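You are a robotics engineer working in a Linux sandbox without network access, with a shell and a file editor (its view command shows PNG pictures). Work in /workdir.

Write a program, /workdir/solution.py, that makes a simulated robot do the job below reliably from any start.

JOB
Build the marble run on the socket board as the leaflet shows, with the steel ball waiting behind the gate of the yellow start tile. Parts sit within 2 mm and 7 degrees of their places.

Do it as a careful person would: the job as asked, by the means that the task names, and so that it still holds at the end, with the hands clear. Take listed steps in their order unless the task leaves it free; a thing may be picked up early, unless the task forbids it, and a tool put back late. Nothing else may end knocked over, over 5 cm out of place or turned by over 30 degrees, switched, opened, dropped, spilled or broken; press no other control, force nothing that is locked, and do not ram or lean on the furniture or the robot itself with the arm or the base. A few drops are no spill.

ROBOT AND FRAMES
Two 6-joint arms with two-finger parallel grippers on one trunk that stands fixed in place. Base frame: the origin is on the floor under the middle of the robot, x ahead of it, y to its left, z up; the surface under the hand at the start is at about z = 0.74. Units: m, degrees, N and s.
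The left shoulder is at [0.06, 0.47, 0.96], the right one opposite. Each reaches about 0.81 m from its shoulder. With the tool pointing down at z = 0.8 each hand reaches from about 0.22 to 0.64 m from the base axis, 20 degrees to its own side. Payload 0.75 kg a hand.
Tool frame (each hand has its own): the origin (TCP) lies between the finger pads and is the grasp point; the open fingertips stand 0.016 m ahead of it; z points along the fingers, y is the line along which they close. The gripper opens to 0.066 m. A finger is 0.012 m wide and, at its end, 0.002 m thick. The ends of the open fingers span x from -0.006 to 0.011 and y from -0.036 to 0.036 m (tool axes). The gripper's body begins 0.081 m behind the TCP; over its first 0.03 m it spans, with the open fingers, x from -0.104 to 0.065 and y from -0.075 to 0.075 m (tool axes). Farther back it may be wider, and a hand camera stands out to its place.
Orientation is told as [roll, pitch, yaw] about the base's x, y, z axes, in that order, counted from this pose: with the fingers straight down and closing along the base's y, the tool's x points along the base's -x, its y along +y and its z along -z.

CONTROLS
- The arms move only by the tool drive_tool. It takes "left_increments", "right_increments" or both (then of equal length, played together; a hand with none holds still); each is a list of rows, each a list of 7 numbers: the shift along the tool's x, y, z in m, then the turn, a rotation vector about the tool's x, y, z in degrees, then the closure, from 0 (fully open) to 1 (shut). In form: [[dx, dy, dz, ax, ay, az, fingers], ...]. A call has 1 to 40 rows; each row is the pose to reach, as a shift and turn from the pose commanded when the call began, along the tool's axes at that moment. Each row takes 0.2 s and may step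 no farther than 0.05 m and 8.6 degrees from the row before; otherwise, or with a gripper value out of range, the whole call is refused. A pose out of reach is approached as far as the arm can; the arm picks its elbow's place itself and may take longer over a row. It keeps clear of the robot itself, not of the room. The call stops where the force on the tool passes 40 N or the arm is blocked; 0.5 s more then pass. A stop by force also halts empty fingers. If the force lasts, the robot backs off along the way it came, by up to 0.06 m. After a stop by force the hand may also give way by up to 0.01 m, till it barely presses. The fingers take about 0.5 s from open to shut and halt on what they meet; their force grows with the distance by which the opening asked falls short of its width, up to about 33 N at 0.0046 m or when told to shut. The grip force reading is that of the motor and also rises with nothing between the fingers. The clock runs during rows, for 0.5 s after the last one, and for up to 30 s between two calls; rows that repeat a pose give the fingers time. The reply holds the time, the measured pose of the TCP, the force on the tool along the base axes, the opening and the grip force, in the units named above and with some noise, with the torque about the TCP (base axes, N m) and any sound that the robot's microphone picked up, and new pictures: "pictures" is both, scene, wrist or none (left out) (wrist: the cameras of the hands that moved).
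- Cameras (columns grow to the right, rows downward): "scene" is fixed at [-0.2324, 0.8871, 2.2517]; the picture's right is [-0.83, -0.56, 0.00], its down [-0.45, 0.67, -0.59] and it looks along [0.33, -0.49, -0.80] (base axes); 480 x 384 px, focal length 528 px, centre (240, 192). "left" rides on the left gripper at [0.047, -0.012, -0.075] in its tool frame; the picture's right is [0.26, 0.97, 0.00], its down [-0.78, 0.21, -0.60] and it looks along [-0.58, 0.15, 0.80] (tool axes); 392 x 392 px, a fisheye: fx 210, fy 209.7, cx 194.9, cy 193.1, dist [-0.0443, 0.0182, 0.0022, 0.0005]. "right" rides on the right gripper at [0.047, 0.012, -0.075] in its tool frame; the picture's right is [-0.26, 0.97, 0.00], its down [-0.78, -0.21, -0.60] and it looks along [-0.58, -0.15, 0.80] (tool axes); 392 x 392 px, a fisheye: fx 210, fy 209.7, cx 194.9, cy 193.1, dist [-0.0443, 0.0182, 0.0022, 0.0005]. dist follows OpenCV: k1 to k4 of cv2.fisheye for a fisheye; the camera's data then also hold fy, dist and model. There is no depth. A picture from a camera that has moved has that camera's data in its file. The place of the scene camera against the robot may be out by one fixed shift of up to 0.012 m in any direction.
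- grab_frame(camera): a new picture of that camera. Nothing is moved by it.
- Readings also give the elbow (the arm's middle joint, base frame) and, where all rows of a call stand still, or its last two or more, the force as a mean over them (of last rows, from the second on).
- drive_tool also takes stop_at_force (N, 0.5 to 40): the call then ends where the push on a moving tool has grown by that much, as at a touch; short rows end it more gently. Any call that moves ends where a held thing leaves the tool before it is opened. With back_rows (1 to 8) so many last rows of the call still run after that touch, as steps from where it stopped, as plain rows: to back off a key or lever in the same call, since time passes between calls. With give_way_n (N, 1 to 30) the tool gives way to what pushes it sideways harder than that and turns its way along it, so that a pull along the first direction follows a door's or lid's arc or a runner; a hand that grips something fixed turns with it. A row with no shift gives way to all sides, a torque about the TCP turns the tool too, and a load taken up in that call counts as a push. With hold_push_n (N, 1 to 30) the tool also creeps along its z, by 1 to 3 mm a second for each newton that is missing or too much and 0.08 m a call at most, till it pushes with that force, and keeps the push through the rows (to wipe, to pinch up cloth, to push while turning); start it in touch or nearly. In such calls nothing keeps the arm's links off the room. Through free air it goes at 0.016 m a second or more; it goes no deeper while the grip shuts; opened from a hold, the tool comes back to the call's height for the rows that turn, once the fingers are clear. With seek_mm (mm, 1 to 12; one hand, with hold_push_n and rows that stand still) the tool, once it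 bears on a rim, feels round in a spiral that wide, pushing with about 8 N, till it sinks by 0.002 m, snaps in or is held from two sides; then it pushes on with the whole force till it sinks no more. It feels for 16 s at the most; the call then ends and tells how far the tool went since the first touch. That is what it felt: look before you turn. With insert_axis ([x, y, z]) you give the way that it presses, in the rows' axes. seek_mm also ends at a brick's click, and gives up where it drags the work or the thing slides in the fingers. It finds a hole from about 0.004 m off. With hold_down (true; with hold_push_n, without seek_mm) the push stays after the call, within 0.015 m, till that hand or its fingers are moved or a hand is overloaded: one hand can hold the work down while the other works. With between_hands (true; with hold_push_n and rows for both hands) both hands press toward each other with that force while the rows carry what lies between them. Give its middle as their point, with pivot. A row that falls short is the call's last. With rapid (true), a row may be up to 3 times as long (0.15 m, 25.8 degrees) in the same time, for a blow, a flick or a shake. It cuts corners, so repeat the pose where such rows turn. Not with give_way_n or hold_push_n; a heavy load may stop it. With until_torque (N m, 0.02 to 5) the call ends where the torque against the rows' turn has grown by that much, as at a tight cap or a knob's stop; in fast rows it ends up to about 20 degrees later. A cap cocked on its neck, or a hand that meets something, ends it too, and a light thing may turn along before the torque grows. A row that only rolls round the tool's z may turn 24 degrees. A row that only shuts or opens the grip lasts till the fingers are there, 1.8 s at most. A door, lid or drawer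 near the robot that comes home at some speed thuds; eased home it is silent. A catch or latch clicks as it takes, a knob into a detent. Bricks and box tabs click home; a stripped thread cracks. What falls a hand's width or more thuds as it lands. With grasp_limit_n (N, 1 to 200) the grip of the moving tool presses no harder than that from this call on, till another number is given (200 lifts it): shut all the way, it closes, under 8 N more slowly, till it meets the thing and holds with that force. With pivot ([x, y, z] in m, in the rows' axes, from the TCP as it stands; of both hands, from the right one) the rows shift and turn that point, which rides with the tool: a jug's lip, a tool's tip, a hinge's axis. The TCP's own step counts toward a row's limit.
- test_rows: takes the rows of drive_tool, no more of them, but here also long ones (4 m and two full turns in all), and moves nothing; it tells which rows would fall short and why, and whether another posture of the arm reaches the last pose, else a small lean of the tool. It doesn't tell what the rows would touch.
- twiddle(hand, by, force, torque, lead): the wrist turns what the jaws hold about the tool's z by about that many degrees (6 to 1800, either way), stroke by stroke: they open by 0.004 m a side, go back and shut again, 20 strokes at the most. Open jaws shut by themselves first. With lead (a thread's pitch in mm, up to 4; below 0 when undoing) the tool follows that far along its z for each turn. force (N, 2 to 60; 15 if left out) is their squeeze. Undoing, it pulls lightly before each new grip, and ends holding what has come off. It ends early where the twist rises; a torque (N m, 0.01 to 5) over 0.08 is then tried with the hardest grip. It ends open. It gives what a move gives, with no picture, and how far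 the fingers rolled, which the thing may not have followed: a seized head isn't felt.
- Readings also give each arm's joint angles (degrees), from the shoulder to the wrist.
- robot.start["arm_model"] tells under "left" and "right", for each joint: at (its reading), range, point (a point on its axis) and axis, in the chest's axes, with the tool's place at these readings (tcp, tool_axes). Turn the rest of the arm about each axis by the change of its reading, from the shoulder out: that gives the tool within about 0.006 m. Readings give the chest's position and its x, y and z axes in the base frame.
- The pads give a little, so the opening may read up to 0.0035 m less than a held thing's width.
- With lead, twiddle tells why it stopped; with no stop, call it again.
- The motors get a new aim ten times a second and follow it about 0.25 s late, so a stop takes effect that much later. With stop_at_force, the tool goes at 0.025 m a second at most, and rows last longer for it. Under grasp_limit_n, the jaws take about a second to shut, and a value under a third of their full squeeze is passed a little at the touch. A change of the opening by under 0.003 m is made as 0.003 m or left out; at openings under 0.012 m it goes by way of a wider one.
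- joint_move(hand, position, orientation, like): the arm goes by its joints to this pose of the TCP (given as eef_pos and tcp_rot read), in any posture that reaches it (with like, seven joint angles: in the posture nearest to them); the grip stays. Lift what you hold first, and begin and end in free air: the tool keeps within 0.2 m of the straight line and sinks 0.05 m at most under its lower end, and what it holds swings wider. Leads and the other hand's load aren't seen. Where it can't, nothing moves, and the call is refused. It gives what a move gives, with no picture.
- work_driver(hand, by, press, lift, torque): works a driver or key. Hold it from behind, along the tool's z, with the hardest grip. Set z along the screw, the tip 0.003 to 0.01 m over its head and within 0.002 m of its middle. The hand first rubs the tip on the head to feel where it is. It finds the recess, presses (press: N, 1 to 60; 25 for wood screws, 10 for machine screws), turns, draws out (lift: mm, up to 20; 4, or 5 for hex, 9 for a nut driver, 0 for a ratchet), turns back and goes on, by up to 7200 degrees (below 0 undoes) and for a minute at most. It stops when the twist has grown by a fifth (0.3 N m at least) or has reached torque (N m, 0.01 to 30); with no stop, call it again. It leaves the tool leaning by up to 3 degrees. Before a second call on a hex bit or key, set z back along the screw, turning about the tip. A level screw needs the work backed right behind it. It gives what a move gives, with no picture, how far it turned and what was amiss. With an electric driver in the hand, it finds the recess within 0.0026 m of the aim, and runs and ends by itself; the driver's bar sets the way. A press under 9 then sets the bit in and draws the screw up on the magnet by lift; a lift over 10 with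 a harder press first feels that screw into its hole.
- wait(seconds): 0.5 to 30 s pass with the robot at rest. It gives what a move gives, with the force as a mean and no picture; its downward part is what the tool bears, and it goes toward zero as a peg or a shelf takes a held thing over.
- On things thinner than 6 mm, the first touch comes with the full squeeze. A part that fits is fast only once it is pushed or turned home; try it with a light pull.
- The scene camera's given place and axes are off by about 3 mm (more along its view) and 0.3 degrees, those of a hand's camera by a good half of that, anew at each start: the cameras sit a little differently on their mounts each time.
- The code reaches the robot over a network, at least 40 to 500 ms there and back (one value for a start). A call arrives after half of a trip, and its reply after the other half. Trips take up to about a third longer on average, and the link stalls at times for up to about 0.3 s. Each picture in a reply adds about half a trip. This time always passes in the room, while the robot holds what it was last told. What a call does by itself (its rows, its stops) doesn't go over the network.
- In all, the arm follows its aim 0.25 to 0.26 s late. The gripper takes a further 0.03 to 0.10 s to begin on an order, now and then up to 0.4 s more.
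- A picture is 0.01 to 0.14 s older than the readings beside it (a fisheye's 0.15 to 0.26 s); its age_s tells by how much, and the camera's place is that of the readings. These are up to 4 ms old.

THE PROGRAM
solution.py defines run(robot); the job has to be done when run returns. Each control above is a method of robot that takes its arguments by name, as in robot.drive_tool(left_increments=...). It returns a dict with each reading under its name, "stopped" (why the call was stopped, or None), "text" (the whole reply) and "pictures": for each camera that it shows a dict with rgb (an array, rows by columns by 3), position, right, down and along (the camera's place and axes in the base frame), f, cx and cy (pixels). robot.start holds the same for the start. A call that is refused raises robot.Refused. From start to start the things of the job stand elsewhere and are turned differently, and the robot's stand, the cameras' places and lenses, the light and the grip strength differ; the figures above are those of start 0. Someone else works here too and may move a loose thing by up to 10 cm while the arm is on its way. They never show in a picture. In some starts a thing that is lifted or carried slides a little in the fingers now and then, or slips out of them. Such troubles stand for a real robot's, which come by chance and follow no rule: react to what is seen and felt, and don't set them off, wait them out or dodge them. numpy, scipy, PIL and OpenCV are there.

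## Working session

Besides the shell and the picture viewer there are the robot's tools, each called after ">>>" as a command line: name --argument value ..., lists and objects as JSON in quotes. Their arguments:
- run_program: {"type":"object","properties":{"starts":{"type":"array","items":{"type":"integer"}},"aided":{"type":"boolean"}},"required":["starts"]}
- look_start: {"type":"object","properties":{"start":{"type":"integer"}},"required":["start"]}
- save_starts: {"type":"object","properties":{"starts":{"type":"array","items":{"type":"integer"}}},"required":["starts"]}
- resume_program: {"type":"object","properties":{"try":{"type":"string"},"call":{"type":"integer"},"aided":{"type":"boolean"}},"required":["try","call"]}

Start 0 reads:
clock: 0.0
left_eef_pos: [0.3318, 0.1243, 1.0543]
left_tcp_rot: [0.6, 0.3, 0.0]
left_force: [0.6, 0.1, 0.3]
left_wrist_torque: [0.0, -0.01, 0.0]
left_finger_gap: 0.066
left_gripper_force: 0.1
left_joint angles: [51.8, 16.7, 0.0, 68.8, -0.1, 95.3, 51.7]
left_elbow: [0.1479, 0.357, 1.2301]
right_eef_pos: [0.3115, -0.1692, 1.0493]
right_tcp_rot: [-0.5, 0.4, 0.1]
right_force: [-0.8, 0.6, -0.6]
right_wrist_torque: [-0.03, 0.02, -0.05]
right_finger_gap: 0.066
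right_gripper_force: 0.0
right_joint angles: [50.1, 6.7, 0.0, 83.7, 0.0, 90.3, 50.0]
right_elbow: [0.121, -0.3978, 1.251]
chest position: [-0.0, -0.0, 0.9598]
chest axes: [[1.0, 0.0004, 0.0], [-0.0004, 1.0, 0.0], [0.0, 0.0, 1.0]]
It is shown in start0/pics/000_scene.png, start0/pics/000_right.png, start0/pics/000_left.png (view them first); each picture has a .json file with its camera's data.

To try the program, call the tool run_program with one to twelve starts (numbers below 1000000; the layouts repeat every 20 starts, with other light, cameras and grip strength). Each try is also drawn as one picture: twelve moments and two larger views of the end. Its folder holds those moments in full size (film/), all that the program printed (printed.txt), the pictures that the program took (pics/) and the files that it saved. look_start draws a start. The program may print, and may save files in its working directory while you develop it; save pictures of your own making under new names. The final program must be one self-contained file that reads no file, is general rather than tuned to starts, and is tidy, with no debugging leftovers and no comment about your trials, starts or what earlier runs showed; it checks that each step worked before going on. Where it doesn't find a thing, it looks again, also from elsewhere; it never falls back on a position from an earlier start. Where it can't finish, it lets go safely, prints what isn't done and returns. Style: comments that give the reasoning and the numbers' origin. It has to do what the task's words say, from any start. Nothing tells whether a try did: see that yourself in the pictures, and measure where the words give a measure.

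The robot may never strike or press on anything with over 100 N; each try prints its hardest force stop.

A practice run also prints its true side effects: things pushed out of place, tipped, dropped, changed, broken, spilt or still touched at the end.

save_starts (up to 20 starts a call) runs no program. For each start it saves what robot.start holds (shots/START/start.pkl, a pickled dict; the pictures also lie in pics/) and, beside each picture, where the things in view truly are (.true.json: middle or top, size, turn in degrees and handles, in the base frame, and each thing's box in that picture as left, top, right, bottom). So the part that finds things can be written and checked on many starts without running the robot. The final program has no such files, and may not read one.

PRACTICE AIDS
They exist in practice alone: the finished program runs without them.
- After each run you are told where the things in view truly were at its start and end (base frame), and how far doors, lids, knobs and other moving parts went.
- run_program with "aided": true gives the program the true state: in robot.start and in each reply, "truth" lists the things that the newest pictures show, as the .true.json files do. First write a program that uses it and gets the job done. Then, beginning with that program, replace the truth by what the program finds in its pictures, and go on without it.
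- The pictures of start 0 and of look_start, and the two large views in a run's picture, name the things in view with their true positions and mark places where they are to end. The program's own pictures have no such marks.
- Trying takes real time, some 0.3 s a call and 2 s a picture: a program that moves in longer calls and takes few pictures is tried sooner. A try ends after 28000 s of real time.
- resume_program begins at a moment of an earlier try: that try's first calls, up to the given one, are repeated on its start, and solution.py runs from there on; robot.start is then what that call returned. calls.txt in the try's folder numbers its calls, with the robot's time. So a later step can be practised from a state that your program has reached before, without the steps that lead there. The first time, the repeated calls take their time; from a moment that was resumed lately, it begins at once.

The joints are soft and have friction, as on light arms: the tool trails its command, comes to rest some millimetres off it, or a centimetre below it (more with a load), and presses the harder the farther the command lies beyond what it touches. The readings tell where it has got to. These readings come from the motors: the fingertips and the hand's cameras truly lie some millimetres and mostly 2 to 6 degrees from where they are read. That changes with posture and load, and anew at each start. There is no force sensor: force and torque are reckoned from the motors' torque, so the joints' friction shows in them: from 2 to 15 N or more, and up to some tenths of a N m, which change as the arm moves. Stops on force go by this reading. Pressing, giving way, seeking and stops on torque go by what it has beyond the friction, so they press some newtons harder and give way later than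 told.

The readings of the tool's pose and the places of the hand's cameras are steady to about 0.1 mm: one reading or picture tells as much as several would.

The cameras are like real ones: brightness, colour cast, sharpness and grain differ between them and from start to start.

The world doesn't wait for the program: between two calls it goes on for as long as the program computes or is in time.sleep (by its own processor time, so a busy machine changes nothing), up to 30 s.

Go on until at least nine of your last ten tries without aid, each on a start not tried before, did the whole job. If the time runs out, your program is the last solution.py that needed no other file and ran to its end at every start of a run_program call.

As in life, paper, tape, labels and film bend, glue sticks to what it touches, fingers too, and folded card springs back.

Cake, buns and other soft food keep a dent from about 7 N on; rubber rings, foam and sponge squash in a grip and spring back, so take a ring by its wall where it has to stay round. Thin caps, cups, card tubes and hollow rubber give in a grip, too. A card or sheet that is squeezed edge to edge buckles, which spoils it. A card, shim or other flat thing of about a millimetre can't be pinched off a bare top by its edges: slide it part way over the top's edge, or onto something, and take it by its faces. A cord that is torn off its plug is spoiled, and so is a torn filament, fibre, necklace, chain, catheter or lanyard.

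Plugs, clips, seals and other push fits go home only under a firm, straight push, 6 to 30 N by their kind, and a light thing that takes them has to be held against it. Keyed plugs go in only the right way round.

```bash
cd /workdir; ls -laR . | head -50; for f in start0/pics/*.json; do echo $f; cat $f; echo; done; python3 -V; nproc; free -g; pip list 2>/dev/null
```

```text
.:
total 16
drwxr-xr-x  4 agent agent 4096 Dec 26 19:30 .
drwxr-xr-x 22 root  root  4096 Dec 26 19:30 ..
drwxr-xr-x  2 agent agent 4096 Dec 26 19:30 pics
drwxr-xr-x  3 agent agent 4096 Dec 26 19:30 start0

./pics:
total 8
drwxr-xr-x 2 agent agent 4096 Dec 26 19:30 .
drwxr-xr-x 4 agent agent 4096 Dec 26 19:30 ..

./start0:
total 12
drwxr-xr-x 3 agent agent 4096 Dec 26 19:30 .
drwxr-xr-x 4 agent agent 4096 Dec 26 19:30 ..
drwxr-xr-x 2 agent agent 4096 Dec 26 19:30 pics

./start0/pics:
total 748
drwxr-xr-x 2 agent agent   4096 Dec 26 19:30 .
drwxr-xr-x 3 agent agent   4096 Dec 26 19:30 ..
-rw-r--r-- 1 agent agent    269 Jan  1  1970 000_left.json
-rw-r--r-- 1 agent agent 220013 Jan  1  1970 000_left.png
-rw-r--r-- 1 agent agent    277 Jan  1  1970 000_right.json
-rw-r--r-- 1 agent agent 220663 Jan  1  1970 000_right.png
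-rw-r--r-- 1 agent agent    200 Jan  1  1970 000_scene.json
-rw-r--r-- 1 agent agent 303010 Jan  1  1970 000_scene.png
start0/pics/000_left.json
{"position": [0.2852, 0.111, 1.13], "right": [-0.255, 0.9669, 0.0114], "down": [0.778, 0.1982, 0.5962], "along": [0.5742, 0.1609, -0.8028], "f": 210.0, "cx": 194.9, "cy": 193.1, "fy": 209.7, "dist": [-0.0443, 0.0182, 0.0022, 0.0005], "model": "fisheye", "age_s": 0.244}
start0/pics/000_right.json
{"position": [0.2655, -0.1558, 1.1239], "right": [0.2548, 0.9669, -0.0082], "down": [0.7787, -0.2001, 0.5948], "along": [0.5734, -0.1579, -0.8039], "f": 210.0, "cx": 194.9, "cy": 193.1, "fy": 209.7, "dist": [-0.0443, 0.0182, 0.0022, 0.0005], "model": "fisheye", "age_s": 0.184}
start0/pics/000_scene.json
{"position": [-0.2324, 0.8871, 2.2517], "right": [-0.8301, -0.5577, 0.0], "down": [-0.4484, 0.6675, -0.5944], "along": [0.3315, -0.4934, -0.8041], "f": 527.5, "cx": 240.0, "cy": 192.0, "age_s": 0.034}
Python 3.13.15
2
               total        used        free      shared  buff/cache   available
Mem:               3           0           3           0           0           3
Swap:              0           0           0
```

View /workdir/start0/pics/000_scene.png

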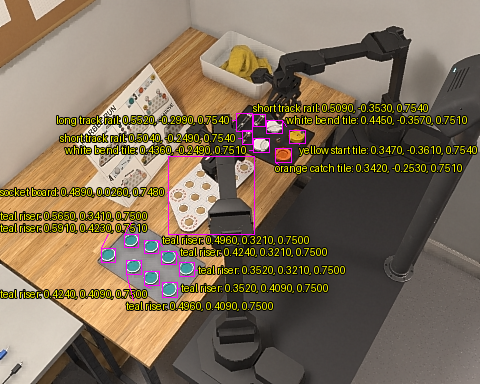

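View /workdir/start0/pics/000_right.png

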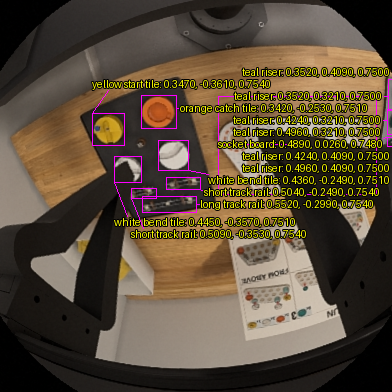

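View /workdir/start0/pics/000_left.png

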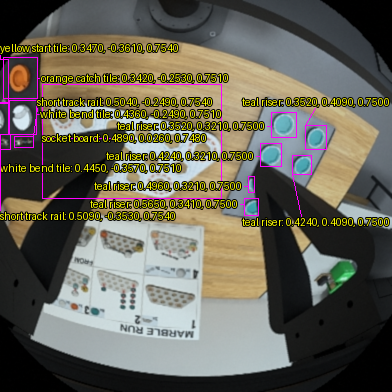

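>>> save_starts --starts '[0,1,2,3,4,5,6,7,8,9,10,11,12,13,14,15,16,17,18,19]'

```text
shots/0: start.pkl, pics/000_scene.true.json, pics/000_right.true.json, pics/000_left.true.json
shots/1: start.pkl, pics/000_scene.true.json, pics/000_right.true.json, pics/000_left.true.json
shots/2: start.pkl, pics/000_scene.true.json, pics/000_right.true.json, pics/000_left.true.json
shots/3: start.pkl, pics/000_scene.true.json, pics/000_right.true.json, pics/000_left.true.json
shots/4: start.pkl, pics/000_scene.true.json, pics/000_right.true.json, pics/000_left.true.json
shots/5: start.pkl, pics/000_scene.true.json, pics/000_right.true.json, pics/000_left.true.json
shots/6: start.pkl, pics/000_scene.true.json, pics/000_right.true.json, pics/000_left.true.json
shots/7: start.pkl, pics/000_scene.true.json, pics/000_right.true.json, pics/000_left.true.json
shots/8: start.pkl, pics/000_scene.true.json, pics/000_right.true.json, pics/000_left.true.json
shots/9: start.pkl, pics/000_scene.true.json, pics/000_right.true.json, pics/000_left.true.json
shots/10: start.pkl, pics/000_scene.true.json, pics/000_right.true.json, pics/000_left.true.json
shots/11: start.pkl, pics/000_scene.true.json, pics/000_right.true.json, pics/000_left.true.json
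shots/12: start.pkl, pics/000_scene.true.json, pics/000_right.true.json, pics/000_left.true.json
shots/13: start.pkl, pics/000_scene.true.json, pics/000_right.true.json, pics/000_left.true.json
shots/14: start.pkl, pics/000_scene.true.json, pics/000_right.true.json, pics/000_left.true.json
shots/15: start.pkl, pics/000_scene.true.json, pics/000_right.true.json, pics/000_left.true.json
shots/16: start.pkl, pics/000_scene.true.json, pics/000_right.true.json, pics/000_left.true.json
shots/17: start.pkl, pics/000_scene.true.json, pics/000_right.true.json, pics/000_left.true.json
shots/18: start.pkl, pics/000_scene.true.json, pics/000_right.true.json, pics/000_left.true.json
shots/19: start.pkl, pics/000_scene.true.json, pics/000_right.true.json, pics/000_left.true.json
```

View /workdir/shots/0/pics/000_scene.png

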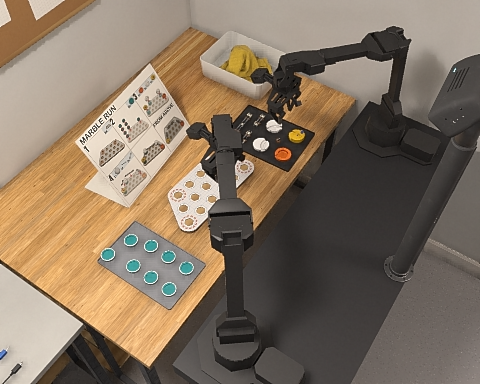

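```bash
cd /workdir; mkdir -p v; cat > mont.py <<'E'
import sys, numpy as np
from PIL import Image, ImageDraw
def mont(files, cols, out, scale=1, crop=None, labels=None):
    ims=[Image.open(f).convert('RGB') if isinstance(f,str) else Image.fromarray(f) for f in files]
    if crop: ims=[i.crop(crop) for i in ims]
    ims=[i.resize((int(i.width*scale),int(i.height*scale)),Image.LANCZOS) for i in ims]
    w=max(i.width for i in ims);h=max(i.height for i in ims)
    rows=(len(ims)+cols-1)//cols
    M=Image.new('RGB',(w*cols,h*rows))
    for k,i in enumerate(ims):
        M.paste(i,((k%cols)*w,(k//cols)*h))
        if labels: ImageDraw.Draw(M).text(((k%cols)*w+2,(k//cols)*h+2),str(labels[k]),fill=(255,255,0))
    M.save(out)
E
python3 -c "
from mont import *
mont([f'shots/{i}/pics/000_scene.png' for i in range(12)],4,'v/a.png',labels=range(12))
mont([f'shots/{i}/pics/000_scene.png' for i in range(12,20)],4,'v/b.png',labels=range(12,20))
"
python3 -c "
import json
for i in range(20):
    t={}
    T=json.load(open(f'shots/{i}/pics/000_scene.true.json'))['things']
    print(i,len(T))
    for x in T:
        if x['name']!='teal riser': print('   ',x['name'],x['centre'],x['size'],x['yaw'],x['tilt'])
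    print('    risers',[(x['centre'][0],x['centre'][1],x['tilt']) for x in T if x['name']=='teal riser'])
" | head -120
```

```text
0 16
    socket board [0.489, 0.026, 0.748] [0.371, 0.176, 0.016] -94.0 0
    yellow start tile [0.347, -0.361, 0.754] [0.059, 0.06, 0.019] -13.0 0
    white bend tile [0.436, -0.249, 0.751] [0.059, 0.06, 0.013] 77.0 0
    white bend tile [0.445, -0.357, 0.751] [0.059, 0.06, 0.013] 12.0 0
    orange catch tile [0.342, -0.253, 0.751] [0.059, 0.06, 0.013] -123.0 0
    short track rail [0.504, -0.249, 0.754] [0.074, 0.016, 0.006] -88.0 0
    long track rail [0.552, -0.299, 0.754] [0.134, 0.016, 0.006] -88.0 0
    short track rail [0.509, -0.353, 0.754] [0.074, 0.016, 0.006] -88.0 0
    risers [(0.352, 0.409, 0), (0.352, 0.321, 0), (0.424, 0.409, 0), (0.424, 0.321, 0), (0.496, 0.409, 0), (0.496, 0.321, 0), (0.591, 0.423, 4), (0.565, 0.341, 0)]
1 16
    socket board [0.541, -0.012, 0.748] [0.371, 0.176, 0.016] -91.0 0
    yellow start tile [0.398, -0.389, 0.754] [0.059, 0.06, 0.019] -13.0 0
    white bend tile [0.489, -0.278, 0.751] [0.059, 0.06, 0.013] 77.0 0
    white bend tile [0.496, -0.386, 0.751] [0.059, 0.06, 0.013] 12.0 0
    orange catch tile [0.395, -0.281, 0.751] [0.059, 0.06, 0.013] -123.0 0
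    short track rail [0.557, -0.278, 0.754] [0.074, 0.016, 0.006] -88.0 0
    long track rail [0.605, -0.329, 0.754] [0.134, 0.016, 0.006] -88.0 0
    short track rail [0.56, -0.382, 0.754] [0.074, 0.016, 0.006] -88.0 0
    risers [(0.402, 0.359, 0), (0.402, 0.271, 0), (0.474, 0.359, 0), (0.474, 0.271, 0), (0.546, 0.359, 0), (0.543, 0.243, 3), (0.641, 0.386, 6), (0.618, 0.243, 3)]
2 16
    socket board [0.556, 0.005, 0.748] [0.371, 0.176, 0.016] -87.0 0
    yellow start tile [0.391, -0.407, 0.754] [0.059, 0.06, 0.019] -13.0 0
    white bend tile [0.482, -0.296, 0.751] [0.059, 0.06, 0.013] 77.0 0
    white bend tile [0.489, -0.404, 0.751] [0.059, 0.06, 0.013] 12.0 0
    orange catch tile [0.388, -0.299, 0.751] [0.059, 0.06, 0.013] -123.0 0
    short track rail [0.55, -0.295, 0.754] [0.074, 0.016, 0.006] -88.0 0
    long track rail [0.597, -0.346, 0.754] [0.134, 0.016, 0.006] -88.0 0
    short track rail [0.553, -0.399, 0.754] [0.074, 0.016, 0.006] -88.0 0
    risers [(0.402, 0.359, 0), (0.4, 0.243, 3), (0.474, 0.359, 0), (0.471, 0.287, 0), (0.546, 0.359, 0), (0.546, 0.271, 0), (0.618, 0.359, 0), (0.618, 0.271, 0)]
3 16
    socket board [0.557, 0.11, 0.748] [0.371, 0.176, 0.016] -95.0 0
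    yellow start tile [0.391, -0.297, 0.754] [0.059, 0.06, 0.019] -14.0 0
    white bend tile [0.482, -0.187, 0.751] [0.059, 0.06, 0.013] 76.0 0
    white bend tile [0.489, -0.295, 0.751] [0.059, 0.06, 0.013] 11.0 0
    orange catch tile [0.388, -0.189, 0.751] [0.059, 0.06, 0.013] -124.0 0
    short track rail [0.55, -0.187, 0.754] [0.074, 0.016, 0.006] -89.0 0
    long track rail [0.598, -0.238, 0.754] [0.134, 0.016, 0.006] -89.0 0
    short track rail [0.553, -0.291, 0.754] [0.074, 0.016, 0.006] -89.0 0
    risers [(0.404, 0.477, 0), (0.401, 0.343, 3), (0.474, 0.487, 3), (0.473, 0.353, 0), (0.546, 0.459, 0), (0.546, 0.371, 0), (0.618, 0.459, 0), (0.618, 0.371, 0)]
4 16
    socket board [0.495, 0.097, 0.748] [0.371, 0.176, 0.016] -96.0 0
    yellow start tile [0.352, -0.304, 0.754] [0.059, 0.06, 0.019] -9.0 0
    white bend tile [0.435, -0.187, 0.751] [0.059, 0.06, 0.013] 81.0 0
    white bend tile [0.45, -0.294, 0.751] [0.059, 0.06, 0.013] 16.0 0
    orange catch tile [0.342, -0.196, 0.751] [0.059, 0.06, 0.013] -119.0 0
    short track rail [0.503, -0.182, 0.754] [0.074, 0.016, 0.006] -84.0 0
    long track rail [0.554, -0.23, 0.754] [0.134, 0.016, 0.006] -84.0 0
    short track rail [0.513, -0.286, 0.754] [0.074, 0.016, 0.006] -84.0 0
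    risers [(0.352, 0.459, 0), (0.352, 0.371, 0), (0.424, 0.459, 0), (0.424, 0.371, 0), (0.496, 0.459, 0), (0.496, 0.371, 0), (0.568, 0.459, 0), (0.587, 0.354, 3)]
5 16
    socket board [0.442, 0.001, 0.748] [0.371, 0.176, 0.016] -101.0 0
    yellow start tile [0.295, -0.386, 0.754] [0.059, 0.06, 0.019] -17.0 0
    white bend tile [0.392, -0.281, 0.751] [0.059, 0.06, 0.013] 73.0 0
    white bend tile [0.393, -0.389, 0.751] [0.059, 0.06, 0.013] 8.0 0
    orange catch tile [0.298, -0.278, 0.751] [0.059, 0.06, 0.013] -127.0 0
    short track rail [0.46, -0.285, 0.754] [0.074, 0.016, 0.006] -92.0 0
    long track rail [0.504, -0.338, 0.754] [0.134, 0.016, 0.006] -92.0 0
    short track rail [0.457, -0.389, 0.754] [0.074, 0.016, 0.006] -92.0 0
    risers [(0.302, 0.359, 0), (0.302, 0.271, 0), (0.374, 0.359, 0), (0.374, 0.271, 0), (0.446, 0.359, 0), (0.446, 0.271, 0), (0.518, 0.359, 0), (0.518, 0.271, 0)]
6 16
    socket board [0.498, 0.093, 0.748] [0.371, 0.176, 0.016] 99.0 0
    yellow start tile [0.366, -0.303, 0.754] [0.059, 0.06, 0.019] -16.0 0
    white bend tile [0.462, -0.197, 0.751] [0.059, 0.06, 0.013] 74.0 0
    white bend tile [0.458, -0.323, 0.751] [0.059, 0.06, 0.013] -165.0 0
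    orange catch tile [0.368, -0.195, 0.751] [0.059, 0.06, 0.013] -126.0 0
    short track rail [0.53, -0.201, 0.754] [0.074, 0.016, 0.006] -91.0 0
    long track rail [0.575, -0.254, 0.754] [0.134, 0.016, 0.006] -91.0 0
    short track rail [0.528, -0.305, 0.754] [0.074, 0.016, 0.006] -91.0 0
    risers [(0.352, 0.459, 0), (0.352, 0.371, 0), (0.427, 0.445, 0), (0.424, 0.371, 0), (0.496, 0.459, 0), (0.496, 0.371, 0), (0.572, 0.488, 3), (0.581, 0.389, 0)]
7 16
    socket board [0.505, 0.029, 0.748] [0.371, 0.176, 0.016] -93.0 0
    yellow start tile [0.342, -0.344, 0.754] [0.059, 0.06, 0.019] -18.0 0
    white bend tile [0.442, -0.242, 0.751] [0.059, 0.06, 0.013] 72.0 0
    white bend tile [0.44, -0.35, 0.751] [0.059, 0.06, 0.013] 7.0 0
    orange catch tile [0.348, -0.236, 0.751] [0.059, 0.06, 0.013] -128.0 0
    short track rail [0.51, -0.248, 0.754] [0.074, 0.016, 0.006] -93.0 0
    long track rail [0.553, -0.302, 0.754] [0.134, 0.016, 0.006] -93.0 0
    short track rail [0.504, -0.352, 0.754] [0.074, 0.016, 0.006] -93.0 0
    risers [(0.352, 0.409, 0), (0.352, 0.321, 0), (0.424, 0.409, 0), (0.424, 0.321, 0), (0.496, 0.409, 0), (0.496, 0.321, 0), (0.561, 0.432, 0), (0.568, 0.321, 0)]
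8 16
    socket board [0.512, 0.072, 0.748] [0.371, 0.176, 0.016] -87.0 0
    yellow start tile [0.364, -0.299, 0.754] [0.059, 0.06, 0.019] -15.0 0
    white bend tile [0.458, -0.191, 0.751] [0.059, 0.06, 0.013] 75.0 0
    white bend tile [0.462, -0.299, 0.751] [0.059, 0.06, 0.013] 10.0 0
    orange catch tile [0.364, -0.191, 0.751] [0.059, 0.06, 0.013] -125.0 0
    short track rail [0.526, -0.193, 0.754] [0.074, 0.016, 0.006] -90.0 0
    long track rail [0.572, -0.245, 0.754] [0.134, 0.016, 0.006] -90.0 0
    short track rail [0.526, -0.297, 0.754] [0.074, 0.016, 0.006] -90.0 0
    risers [(0.352, 0.459, 0), (0.352, 0.371, 0), (0.425, 0.489, 3), (0.424, 0.371, 0), (0.496, 0.459, 0), (0.496, 0.371, 0), (0.581, 0.478, 0), (0.583, 0.339, 4)]
9 16
    socket board [0.455, -0.029, 0.748] [0.371, 0.176, 0.016] -89.0 0
    yellow start tile [0.3, -0.401, 0.754] [0.059, 0.06, 0.019] -15.0 0
    white bend tile [0.393, -0.292, 0.751] [0.059, 0.06, 0.013] 75.0 0
    white bend tile [0.398, -0.4, 0.751] [0.059, 0.06, 0.013] 10.0 0
    orange catch tile [0.299, -0.293, 0.751] [0.059, 0.06, 0.013] -125.0 0
    short track rail [0.461, -0.294, 0.754] [0.074, 0.016, 0.006] -90.0 0
    long track rail [0.508, -0.346, 0.754] [0.134, 0.016, 0.006] -90.0 0
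    short track rail [0.462, -0.398, 0.754] [0.074, 0.016, 0.006] -90.0 0
    risers [(0.302, 0.359, 0), (0.302, 0.271, 0), (0.374, 0.359, 0), (0.374, 0.271, 0), (0.446, 0.359, 0), (0.446, 0.271, 0), (0.531, 0.345, 0), (0.525, 0.238, 4)]
10 16
    socket board [0.52, 0.041, 0.748] [0.371, 0.176, 0.016] -89.0 0
    yellow start tile [0.363, -0.333, 0.754] [0.059, 0.06, 0.019] -15.0 0
    white bend tile [0.457, -0.224, 0.751] [0.059, 0.06, 0.013] 75.0 0
    white bend tile [0.461, -0.332, 0.751] [0.059, 0.06, 0.013] 10.0 0
    orange catch tile [0.363, -0.225, 0.751] [0.059, 0.06, 0.013] -125.0 0
    short track rail [0.525, -0.226, 0.754] [0.074, 0.016, 0.006] -90.0 0
    long track rail [0.571, -0.278, 0.754] [0.134, 0.016, 0.006] -90.0 0
    short track rail [0.525, -0.33, 0.754] [0.074, 0.016, 0.006] -90.0 0
    risers [(0.352, 0.409, 0), (0.352, 0.321, 0), (0.424, 0.409, 0), (0.423, 0.297, 0), (0.496, 0.409, 0), (0.498, 0.288, 4), (0.568, 0.409, 0), (0.568, 0.307, 0)]
11 16
    socket board [0.45, 0.004, 0.748] [0.371, 0.176, 0.016] -94.0 0
    yellow start tile [0.322, -0.396, 0.754] [0.059, 0.06, 0.019] -12.0 0
    white bend tile [0.41, -0.282, 0.751] [0.059, 0.06, 0.013] 78.0 0
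    white bend tile [0.408, -0.392, 0.751] [0.059, 0.06, 0.013] -85.0 0
    orange catch tile [0.316, -0.288, 0.751] [0.059, 0.06, 0.013] -122.0 0
    short track rail [0.478, -0.28, 0.754] [0.074, 0.016, 0.006] -87.0 0
    long track rail [0.527, -0.329, 0.754] [0.134, 0.016, 0.006] -87.0 0
    short track rail [0.484, -0.384, 0.754] [0.074, 0.016, 0.006] -87.0 0
    risers [(0.302, 0.359, 0), (0.302, 0.271, 0), (0.374, 0.359, 0), (0.374, 0.271, 0), (0.446, 0.359, 0), (0.446, 0.271, 0), (0.531, 0.373, 0), (0.518, 0.271, 0)]
```

View /workdir/v/a.png

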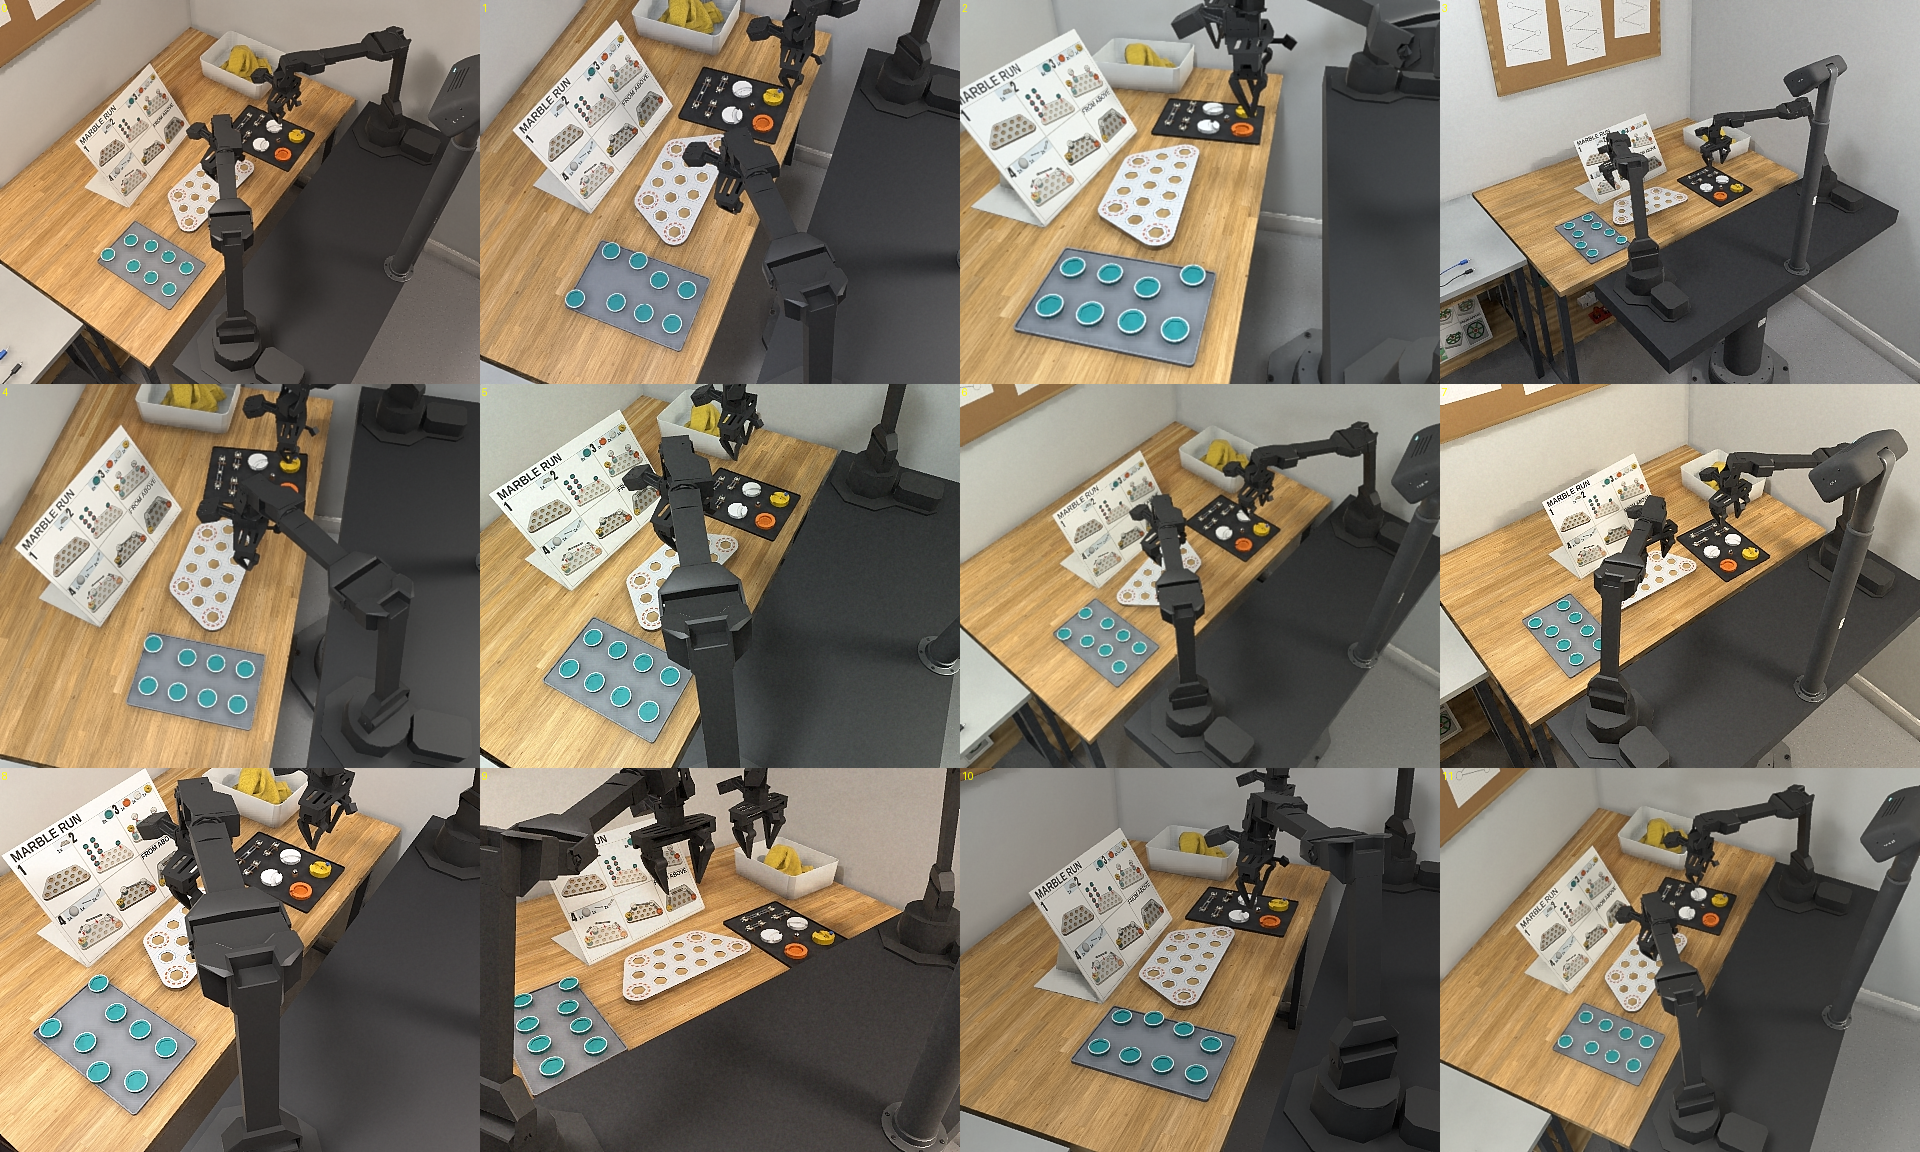

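```bash
cd /workdir; python3 -c "
import json,pickle
for i in range(20):
    T={}
    for c in ['scene','left','right']:
        for x in json.load(open(f'shots/{i}/pics/000_{c}.true.json'))['things']:
            T[(x['name'],tuple(x['centre']))]=x
    T=list(T.values())
    s=pickle.load(open(f'shots/{i}/start.pkl','rb'))
    print(i,len(T),'|'.join(f\"{x['name'].split()[0][:3]} {x['centre'][0]:.3f},{x['centre'][1]:.3f} {x['yaw']:.0f}\" for x in T if x['name']!='teal riser'))
    print('   ',s['left_eef_pos'],s['left_tcp_rot'],s['right_eef_pos'],s['right_tcp_rot'],s['chest position'], s['pictures']['left']['f'],s['pictures']['left']['cx'],s['pictures']['left']['cy'],s['pictures']['right']['f'],s['pictures']['left']['dist'],s['pictures']['left']['rgb'].shape)
    if i>=12: print('    risers',[(x['centre'][0],x['centre'][1],x['tilt']) for x in T if x['name']=='teal riser'])
"
```

```text
0 16 soc 0.489,0.026 -94|yel 0.347,-0.361 -13|whi 0.436,-0.249 77|whi 0.445,-0.357 12|ora 0.342,-0.253 -123|sho 0.504,-0.249 -88|lon 0.552,-0.299 -88|sho 0.509,-0.353 -88
    [0.3318, 0.1243, 1.0543] [0.6, 0.3, 0.0] [0.3115, -0.1692, 1.0493] [-0.5, 0.4, 0.1] [-0.0, -0.0, 0.9598] 210.0 194.9 193.1 210.0 [-0.0443  0.0182  0.0022  0.0005] (392, 392, 3)
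1 16 soc 0.541,-0.012 -91|yel 0.398,-0.389 -13|whi 0.489,-0.278 77|whi 0.496,-0.386 12|ora 0.395,-0.281 -123|sho 0.557,-0.278 -88|lon 0.605,-0.329 -88|sho 0.560,-0.382 -88
    [0.3363, 0.1118, 0.9751] [0.8, 0.4, 0.0] [0.306, -0.1782, 1.0677] [-0.5, 0.4, 0.0] [-0.0001, -0.0001, 0.9602] 210.0 194.9 193.1 210.0 [-0.0443  0.0182  0.0022  0.0005] (392, 392, 3)
2 16 soc 0.556,0.005 -87|yel 0.391,-0.407 -13|whi 0.482,-0.296 77|whi 0.489,-0.404 12|ora 0.388,-0.299 -123|sho 0.550,-0.295 -88|lon 0.597,-0.346 -88|sho 0.553,-0.399 -88
    [0.3327, 0.1225, 1.0495] [0.6, 0.4, 0.0] [0.4647, -0.3271, 0.9898] [-0.1, 0.6, 0.2] [-0.0002, -0.0, 0.9599] 210.0 194.9 193.1 210.0 [-0.0443  0.0182  0.0022  0.0005] (392, 392, 3)
3 16 soc 0.557,0.110 -95|yel 0.391,-0.297 -14|whi 0.482,-0.187 76|whi 0.489,-0.295 11|ora 0.388,-0.189 -124|sho 0.550,-0.187 -89|lon 0.598,-0.238 -89|sho 0.553,-0.291 -89
    [0.4578, 0.2924, 0.9797] [0.1, 0.6, -0.1] [0.3377, -0.1046, 0.9819] [-0.5, 0.5, 0.1] [-0.0001, -0.0001, 0.96] 210.0 194.9 193.1 210.0 [-0.0443  0.0182  0.0022  0.0005] (392, 392, 3)
4 16 soc 0.495,0.097 -96|yel 0.352,-0.304 -9|whi 0.435,-0.187 81|whi 0.450,-0.294 16|ora 0.342,-0.196 -119|sho 0.503,-0.182 -84|lon 0.554,-0.230 -84|sho 0.513,-0.286 -84
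    [0.3723, 0.1903, 0.9942] [0.4, 0.6, 0.0] [0.3401, -0.0985, 1.0242] [-0.6, 0.4, 0.1] [0.0, -0.0001, 0.9599] 210.0 194.9 193.1 210.0 [-0.0443  0.0182  0.0022  0.0005] (392, 392, 3)
5 16 soc 0.442,0.001 -101|yel 0.295,-0.386 -17|whi 0.392,-0.281 73|whi 0.393,-0.389 8|ora 0.298,-0.278 -127|sho 0.460,-0.285 -92|lon 0.504,-0.338 -92|sho 0.457,-0.389 -92
    [0.346, 0.077, 1.0146] [0.6, 0.4, -0.1] [0.3758, -0.2331, 1.0137] [-0.3, 0.4, 0.2] [-0.0001, 0.0001, 0.9598] 210.0 194.9 193.1 210.0 [-0.0443  0.0182  0.0022  0.0005] (392, 392, 3)
6 16 soc 0.498,0.093 99|yel 0.366,-0.303 -16|whi 0.462,-0.197 74|whi 0.458,-0.323 -165|ora 0.368,-0.195 -126|sho 0.530,-0.201 -91|lon 0.575,-0.254 -91|sho 0.528,-0.305 -91
    [0.3583, 0.2159, 1.0536] [0.5, 0.6, -0.1] [0.2742, -0.0958, 1.0586] [-0.5, 0.3, 0.0] [-0.0, 0.0, 0.96] 210.0 194.9 193.1 210.0 [-0.0443  0.0182  0.0022  0.0005] (392, 392, 3)
7 16 soc 0.505,0.029 -93|yel 0.342,-0.344 -18|whi 0.442,-0.242 72|whi 0.440,-0.350 7|ora 0.348,-0.236 -128|sho 0.510,-0.248 -93|lon 0.553,-0.302 -93|sho 0.504,-0.352 -93
    [0.3375, 0.1078, 1.0044] [0.6, 0.5, 0.0] [0.2605, -0.1269, 1.0812] [-0.5, 0.3, 0.0] [0.0001, 0.0, 0.96] 210.0 194.9 193.1 210.0 [-0.0443  0.0182  0.0022  0.0005] (392, 392, 3)
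8 16 soc 0.512,0.072 -87|yel 0.364,-0.299 -15|whi 0.458,-0.191 75|whi 0.462,-0.299 10|ora 0.364,-0.191 -125|sho 0.526,-0.193 -90|lon 0.572,-0.245 -90|sho 0.526,-0.297 -90
    [0.373, 0.1888, 1.0225] [0.5, 0.5, -0.1] [0.2815, -0.069, 1.0485] [-0.6, 0.3, 0.0] [-0.0, -0.0002, 0.96] 210.0 194.9 193.1 210.0 [-0.0443  0.0182  0.0022  0.0005] (392, 392, 3)
9 16 soc 0.455,-0.029 -89|yel 0.300,-0.401 -15|whi 0.393,-0.292 75|whi 0.398,-0.400 10|ora 0.299,-0.293 -125|sho 0.461,-0.294 -90|lon 0.508,-0.346 -90|sho 0.462,-0.398 -90
    [0.283, 0.0641, 1.0611] [0.7, 0.4, -0.1] [0.3656, -0.2028, 1.0378] [-0.3, 0.6, 0.3] [-0.0, -0.0, 0.9603] 210.0 194.9 193.1 210.0 [-0.0443  0.0182  0.0022  0.0005] (392, 392, 3)
10 16 soc 0.520,0.041 -89|yel 0.363,-0.333 -15|whi 0.457,-0.224 75|whi 0.461,-0.332 10|ora 0.363,-0.225 -125|sho 0.525,-0.226 -90|lon 0.571,-0.278 -90|sho 0.525,-0.330 -90
    [0.3358, 0.1134, 1.0047] [0.6, 0.4, 0.0] [0.365, -0.2049, 1.0388] [-0.3, 0.4, 0.3] [0.0002, -0.0, 0.96] 210.0 194.9 193.1 210.0 [-0.0443  0.0182  0.0022  0.0005] (392, 392, 3)
11 16 soc 0.450,0.004 -94|yel 0.322,-0.396 -12|whi 0.410,-0.282 78|whi 0.408,-0.392 -85|ora 0.316,-0.288 -122|sho 0.478,-0.280 -87|lon 0.527,-0.329 -87|sho 0.484,-0.384 -87
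    [0.3384, 0.1045, 1.0035] [0.7, 0.5, 0.0] [0.3166, -0.1587, 1.0798] [-0.5, 0.3, 0.1] [-0.0001, -0.0001, 0.9601] 210.0 194.9 193.1 210.0 [-0.0443  0.0182  0.0022  0.0005] (392, 392, 3)
12 16 soc 0.447,0.059 -86|yel 0.293,-0.362 -11|whi 0.379,-0.247 79|whi 0.391,-0.355 14|ora 0.285,-0.254 -121|sho 0.447,-0.244 -86|lon 0.497,-0.293 -86|sho 0.455,-0.348 -86
    [0.3396, 0.1005, 0.9924] [0.5, 0.4, 0.0] [0.3646, -0.2062, 1.0202] [-0.5, 0.3, 0.1] [0.0001, -0.0001, 0.9599] 210.0 194.9 193.1 210.0 [-0.0443  0.0182  0.0022  0.0005] (392, 392, 3)
    risers [(0.302, 0.409, 0), (0.302, 0.321, 0), (0.374, 0.409, 0), (0.374, 0.321, 0), (0.446, 0.409, 0), (0.446, 0.321, 0), (0.518, 0.409, 0), (0.518, 0.321, 0)]
13 16 soc 0.450,-0.020 -92|yel 0.322,-0.398 -17|whi 0.419,-0.293 73|whi 0.420,-0.401 8|ora 0.325,-0.290 -127|sho 0.487,-0.297 -92|lon 0.531,-0.350 -92|sho 0.484,-0.401 -92
    [0.3486, 0.0619, 0.9934] [0.7, 0.6, -0.1] [0.3582, -0.2156, 1.0307] [-0.4, 0.3, 0.0] [-0.0002, 0.0001, 0.9598] 210.0 194.9 193.1 210.0 [-0.0443  0.0182  0.0022  0.0005] (392, 392, 3)
    risers [(0.302, 0.359, 0), (0.302, 0.271, 0), (0.374, 0.359, 0), (0.374, 0.271, 0), (0.446, 0.359, 0), (0.445, 0.251, 0), (0.538, 0.384, 3), (0.518, 0.271, 0)]
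14 16 soc 0.548,0.007 -86|yel 0.408,-0.381 -17|whi 0.506,-0.276 73|whi 0.506,-0.384 8|ora 0.412,-0.273 -127|sho 0.574,-0.280 -92|lon 0.618,-0.334 -92|sho 0.570,-0.384 -92
    [0.3382, 0.1052, 1.0072] [0.7, 0.5, 0.0] [0.3437, -0.2387, 1.0588] [-0.4, 0.4, 0.0] [-0.0001, -0.0001, 0.9599] 210.0 194.9 193.1 210.0 [-0.0443  0.0182  0.0022  0.0005] (392, 392, 3)
    risers [(0.402, 0.359, 0), (0.404, 0.287, 0), (0.474, 0.359, 0), (0.474, 0.271, 0), (0.546, 0.359, 0), (0.546, 0.271, 0), (0.618, 0.359, 0), (0.618, 0.271, 0)]
15 16 soc 0.439,0.013 -89|yel 0.304,-0.388 -16|whi 0.401,-0.282 74|whi 0.405,-0.407 76|ora 0.307,-0.280 -126|sho 0.468,-0.286 -91|lon 0.513,-0.339 -91|sho 0.466,-0.390 -91
    [0.3424, 0.0881, 0.9744] [0.5, 0.4, -0.2] [0.4616, -0.3336, 1.0043] [-0.2, 0.5, 0.0] [-0.0, -0.0003, 0.9599] 210.0 194.9 193.1 210.0 [-0.0443  0.0182  0.0022  0.0005] (392, 392, 3)
    risers [(0.302, 0.359, 0), (0.302, 0.271, 0), (0.374, 0.359, 0), (0.374, 0.271, 0), (0.446, 0.359, 0), (0.446, 0.271, 0), (0.514, 0.392, 4), (0.536, 0.268, 3)]
16 16 soc 0.473,0.104 -89|yel 0.292,-0.303 -10|whi 0.376,-0.187 80|whi 0.396,-0.315 73|ora 0.282,-0.196 -120|sho 0.444,-0.183 -85|lon 0.494,-0.231 -85|sho 0.453,-0.287 -85
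    [0.3584, 0.2154, 1.0363] [0.4, 0.4, -0.1] [0.2731, -0.0973, 1.0656] [-0.6, 0.4, 0.0] [-0.0001, 0.0001, 0.9599] 210.0 194.9 193.1 210.0 [-0.0443  0.0182  0.0022  0.0005] (392, 392, 3)
    risers [(0.302, 0.459, 0), (0.302, 0.371, 0), (0.374, 0.459, 0), (0.374, 0.371, 0), (0.446, 0.459, 0), (0.446, 0.371, 0), (0.518, 0.459, 0), (0.518, 0.371, 0)]
17 16 soc 0.493,-0.013 -104|yel 0.364,-0.399 -15|whi 0.458,-0.291 75|whi 0.454,-0.414 -170|ora 0.364,-0.291 -125|sho 0.526,-0.293 -90|lon 0.572,-0.345 -90|sho 0.526,-0.397 -90
    [0.2844, 0.0591, 1.0803] [0.5, 0.4, -0.2] [0.3113, -0.1697, 1.0647] [-0.4, 0.3, 0.1] [-0.0001, 0.0, 0.9599] 210.0 194.9 193.1 210.0 [-0.0443  0.0182  0.0022  0.0005] (392, 392, 3)
    risers [(0.354, 0.339, 0), (0.352, 0.271, 0), (0.424, 0.359, 0), (0.424, 0.271, 0), (0.496, 0.359, 0), (0.496, 0.271, 0), (0.568, 0.359, 0), (0.57, 0.294, 0)]
18 16 soc 0.442,0.082 -84|yel 0.314,-0.299 -15|whi 0.408,-0.191 75|whi 0.412,-0.299 10|ora 0.314,-0.191 -125|sho 0.476,-0.193 -90|lon 0.522,-0.245 -90|sho 0.476,-0.297 -90
    [0.3216, 0.148, 1.0363] [0.6, 0.5, 0.0] [0.2803, -0.0731, 1.0593] [-0.5, 0.2, 0.1] [-0.0001, -0.0001, 0.9599] 210.0 194.9 193.1 210.0 [-0.0443  0.0182  0.0022  0.0005] (392, 392, 3)
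    risers [(0.302, 0.459, 0), (0.302, 0.371, 0), (0.374, 0.459, 0), (0.374, 0.371, 0), (0.446, 0.459, 0), (0.446, 0.371, 0), (0.518, 0.459, 0), (0.518, 0.371, 0)]
19 16 soc 0.461,0.024 -92|yel 0.312,-0.350 -16|whi 0.408,-0.244 74|whi 0.410,-0.352 9|ora 0.314,-0.242 -126|sho 0.476,-0.247 -91|lon 0.521,-0.299 -91|sho 0.474,-0.351 -91
    [0.3256, 0.1395, 1.0233] [0.5, 0.4, -0.1] [0.3095, -0.1729, 1.0646] [-0.4, 0.4, 0.0] [-0.0001, -0.0, 0.96] 210.0 194.9 193.1 210.0 [-0.0443  0.0182  0.0022  0.0005] (392, 392, 3)
    risers [(0.302, 0.409, 0), (0.302, 0.321, 0), (0.374, 0.409, 0), (0.374, 0.321, 0), (0.446, 0.409, 0), (0.446, 0.321, 0), (0.518, 0.409, 0), (0.539, 0.297, 3)]
```

>>> look_start --start 9

```text
clock: 0.0
left_eef_pos: [0.283, 0.0641, 1.0611]
left_tcp_rot: [0.7, 0.4, -0.1]
left_force: [-0.1, 0.0, -1.0]
left_wrist_torque: [0.0, 0.02, -0.01]
left_finger_gap: 0.0659
left_gripper_force: 0.0
left_joint angles: [61.2, 22.4, 0.0, 58.8, 0.0, 99.6, 61.1]
left_elbow: [0.1419, 0.322, 1.215]
right_eef_pos: [0.3656, -0.2028, 1.0378]
right_tcp_rot: [-0.3, 0.6, 0.3]
right_force: [-0.1, -0.2, -0.1]
right_wrist_torque: [0.0, -0.01, -0.01]
right_finger_gap: 0.0659
right_gripper_force: 0.0
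right_joint angles: [41.1, 9.5, 0.0, 82.1, 0.2, 89.1, 40.7]
right_elbow: [0.1419, -0.3991, 1.2461]
chest position: [-0.0, -0.0, 0.9603]
chest axes: [[1.0, 0.0004, 0.0], [-0.0004, 1.0, 0.0], [0.0, 0.0, 1.0]]
pictures: runs/002_start9/pics/000_scene.png, runs/002_start9/pics/000_right.png, runs/002_start9/pics/000_left.png
```

View /workdir/runs/002_start9/pics/000_scene.png

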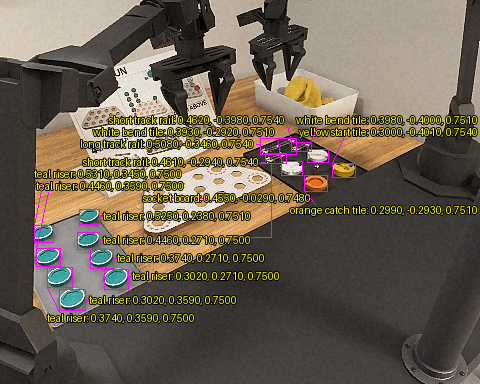

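```bash
cd /workdir; python3 -c "
from mont import *
mont([f'shots/{i}/pics/000_{c}.png' for i in [3,6] for c in ['left','right']],2,'v/a.png',scale=2)
"
```

```text
(no output)
```

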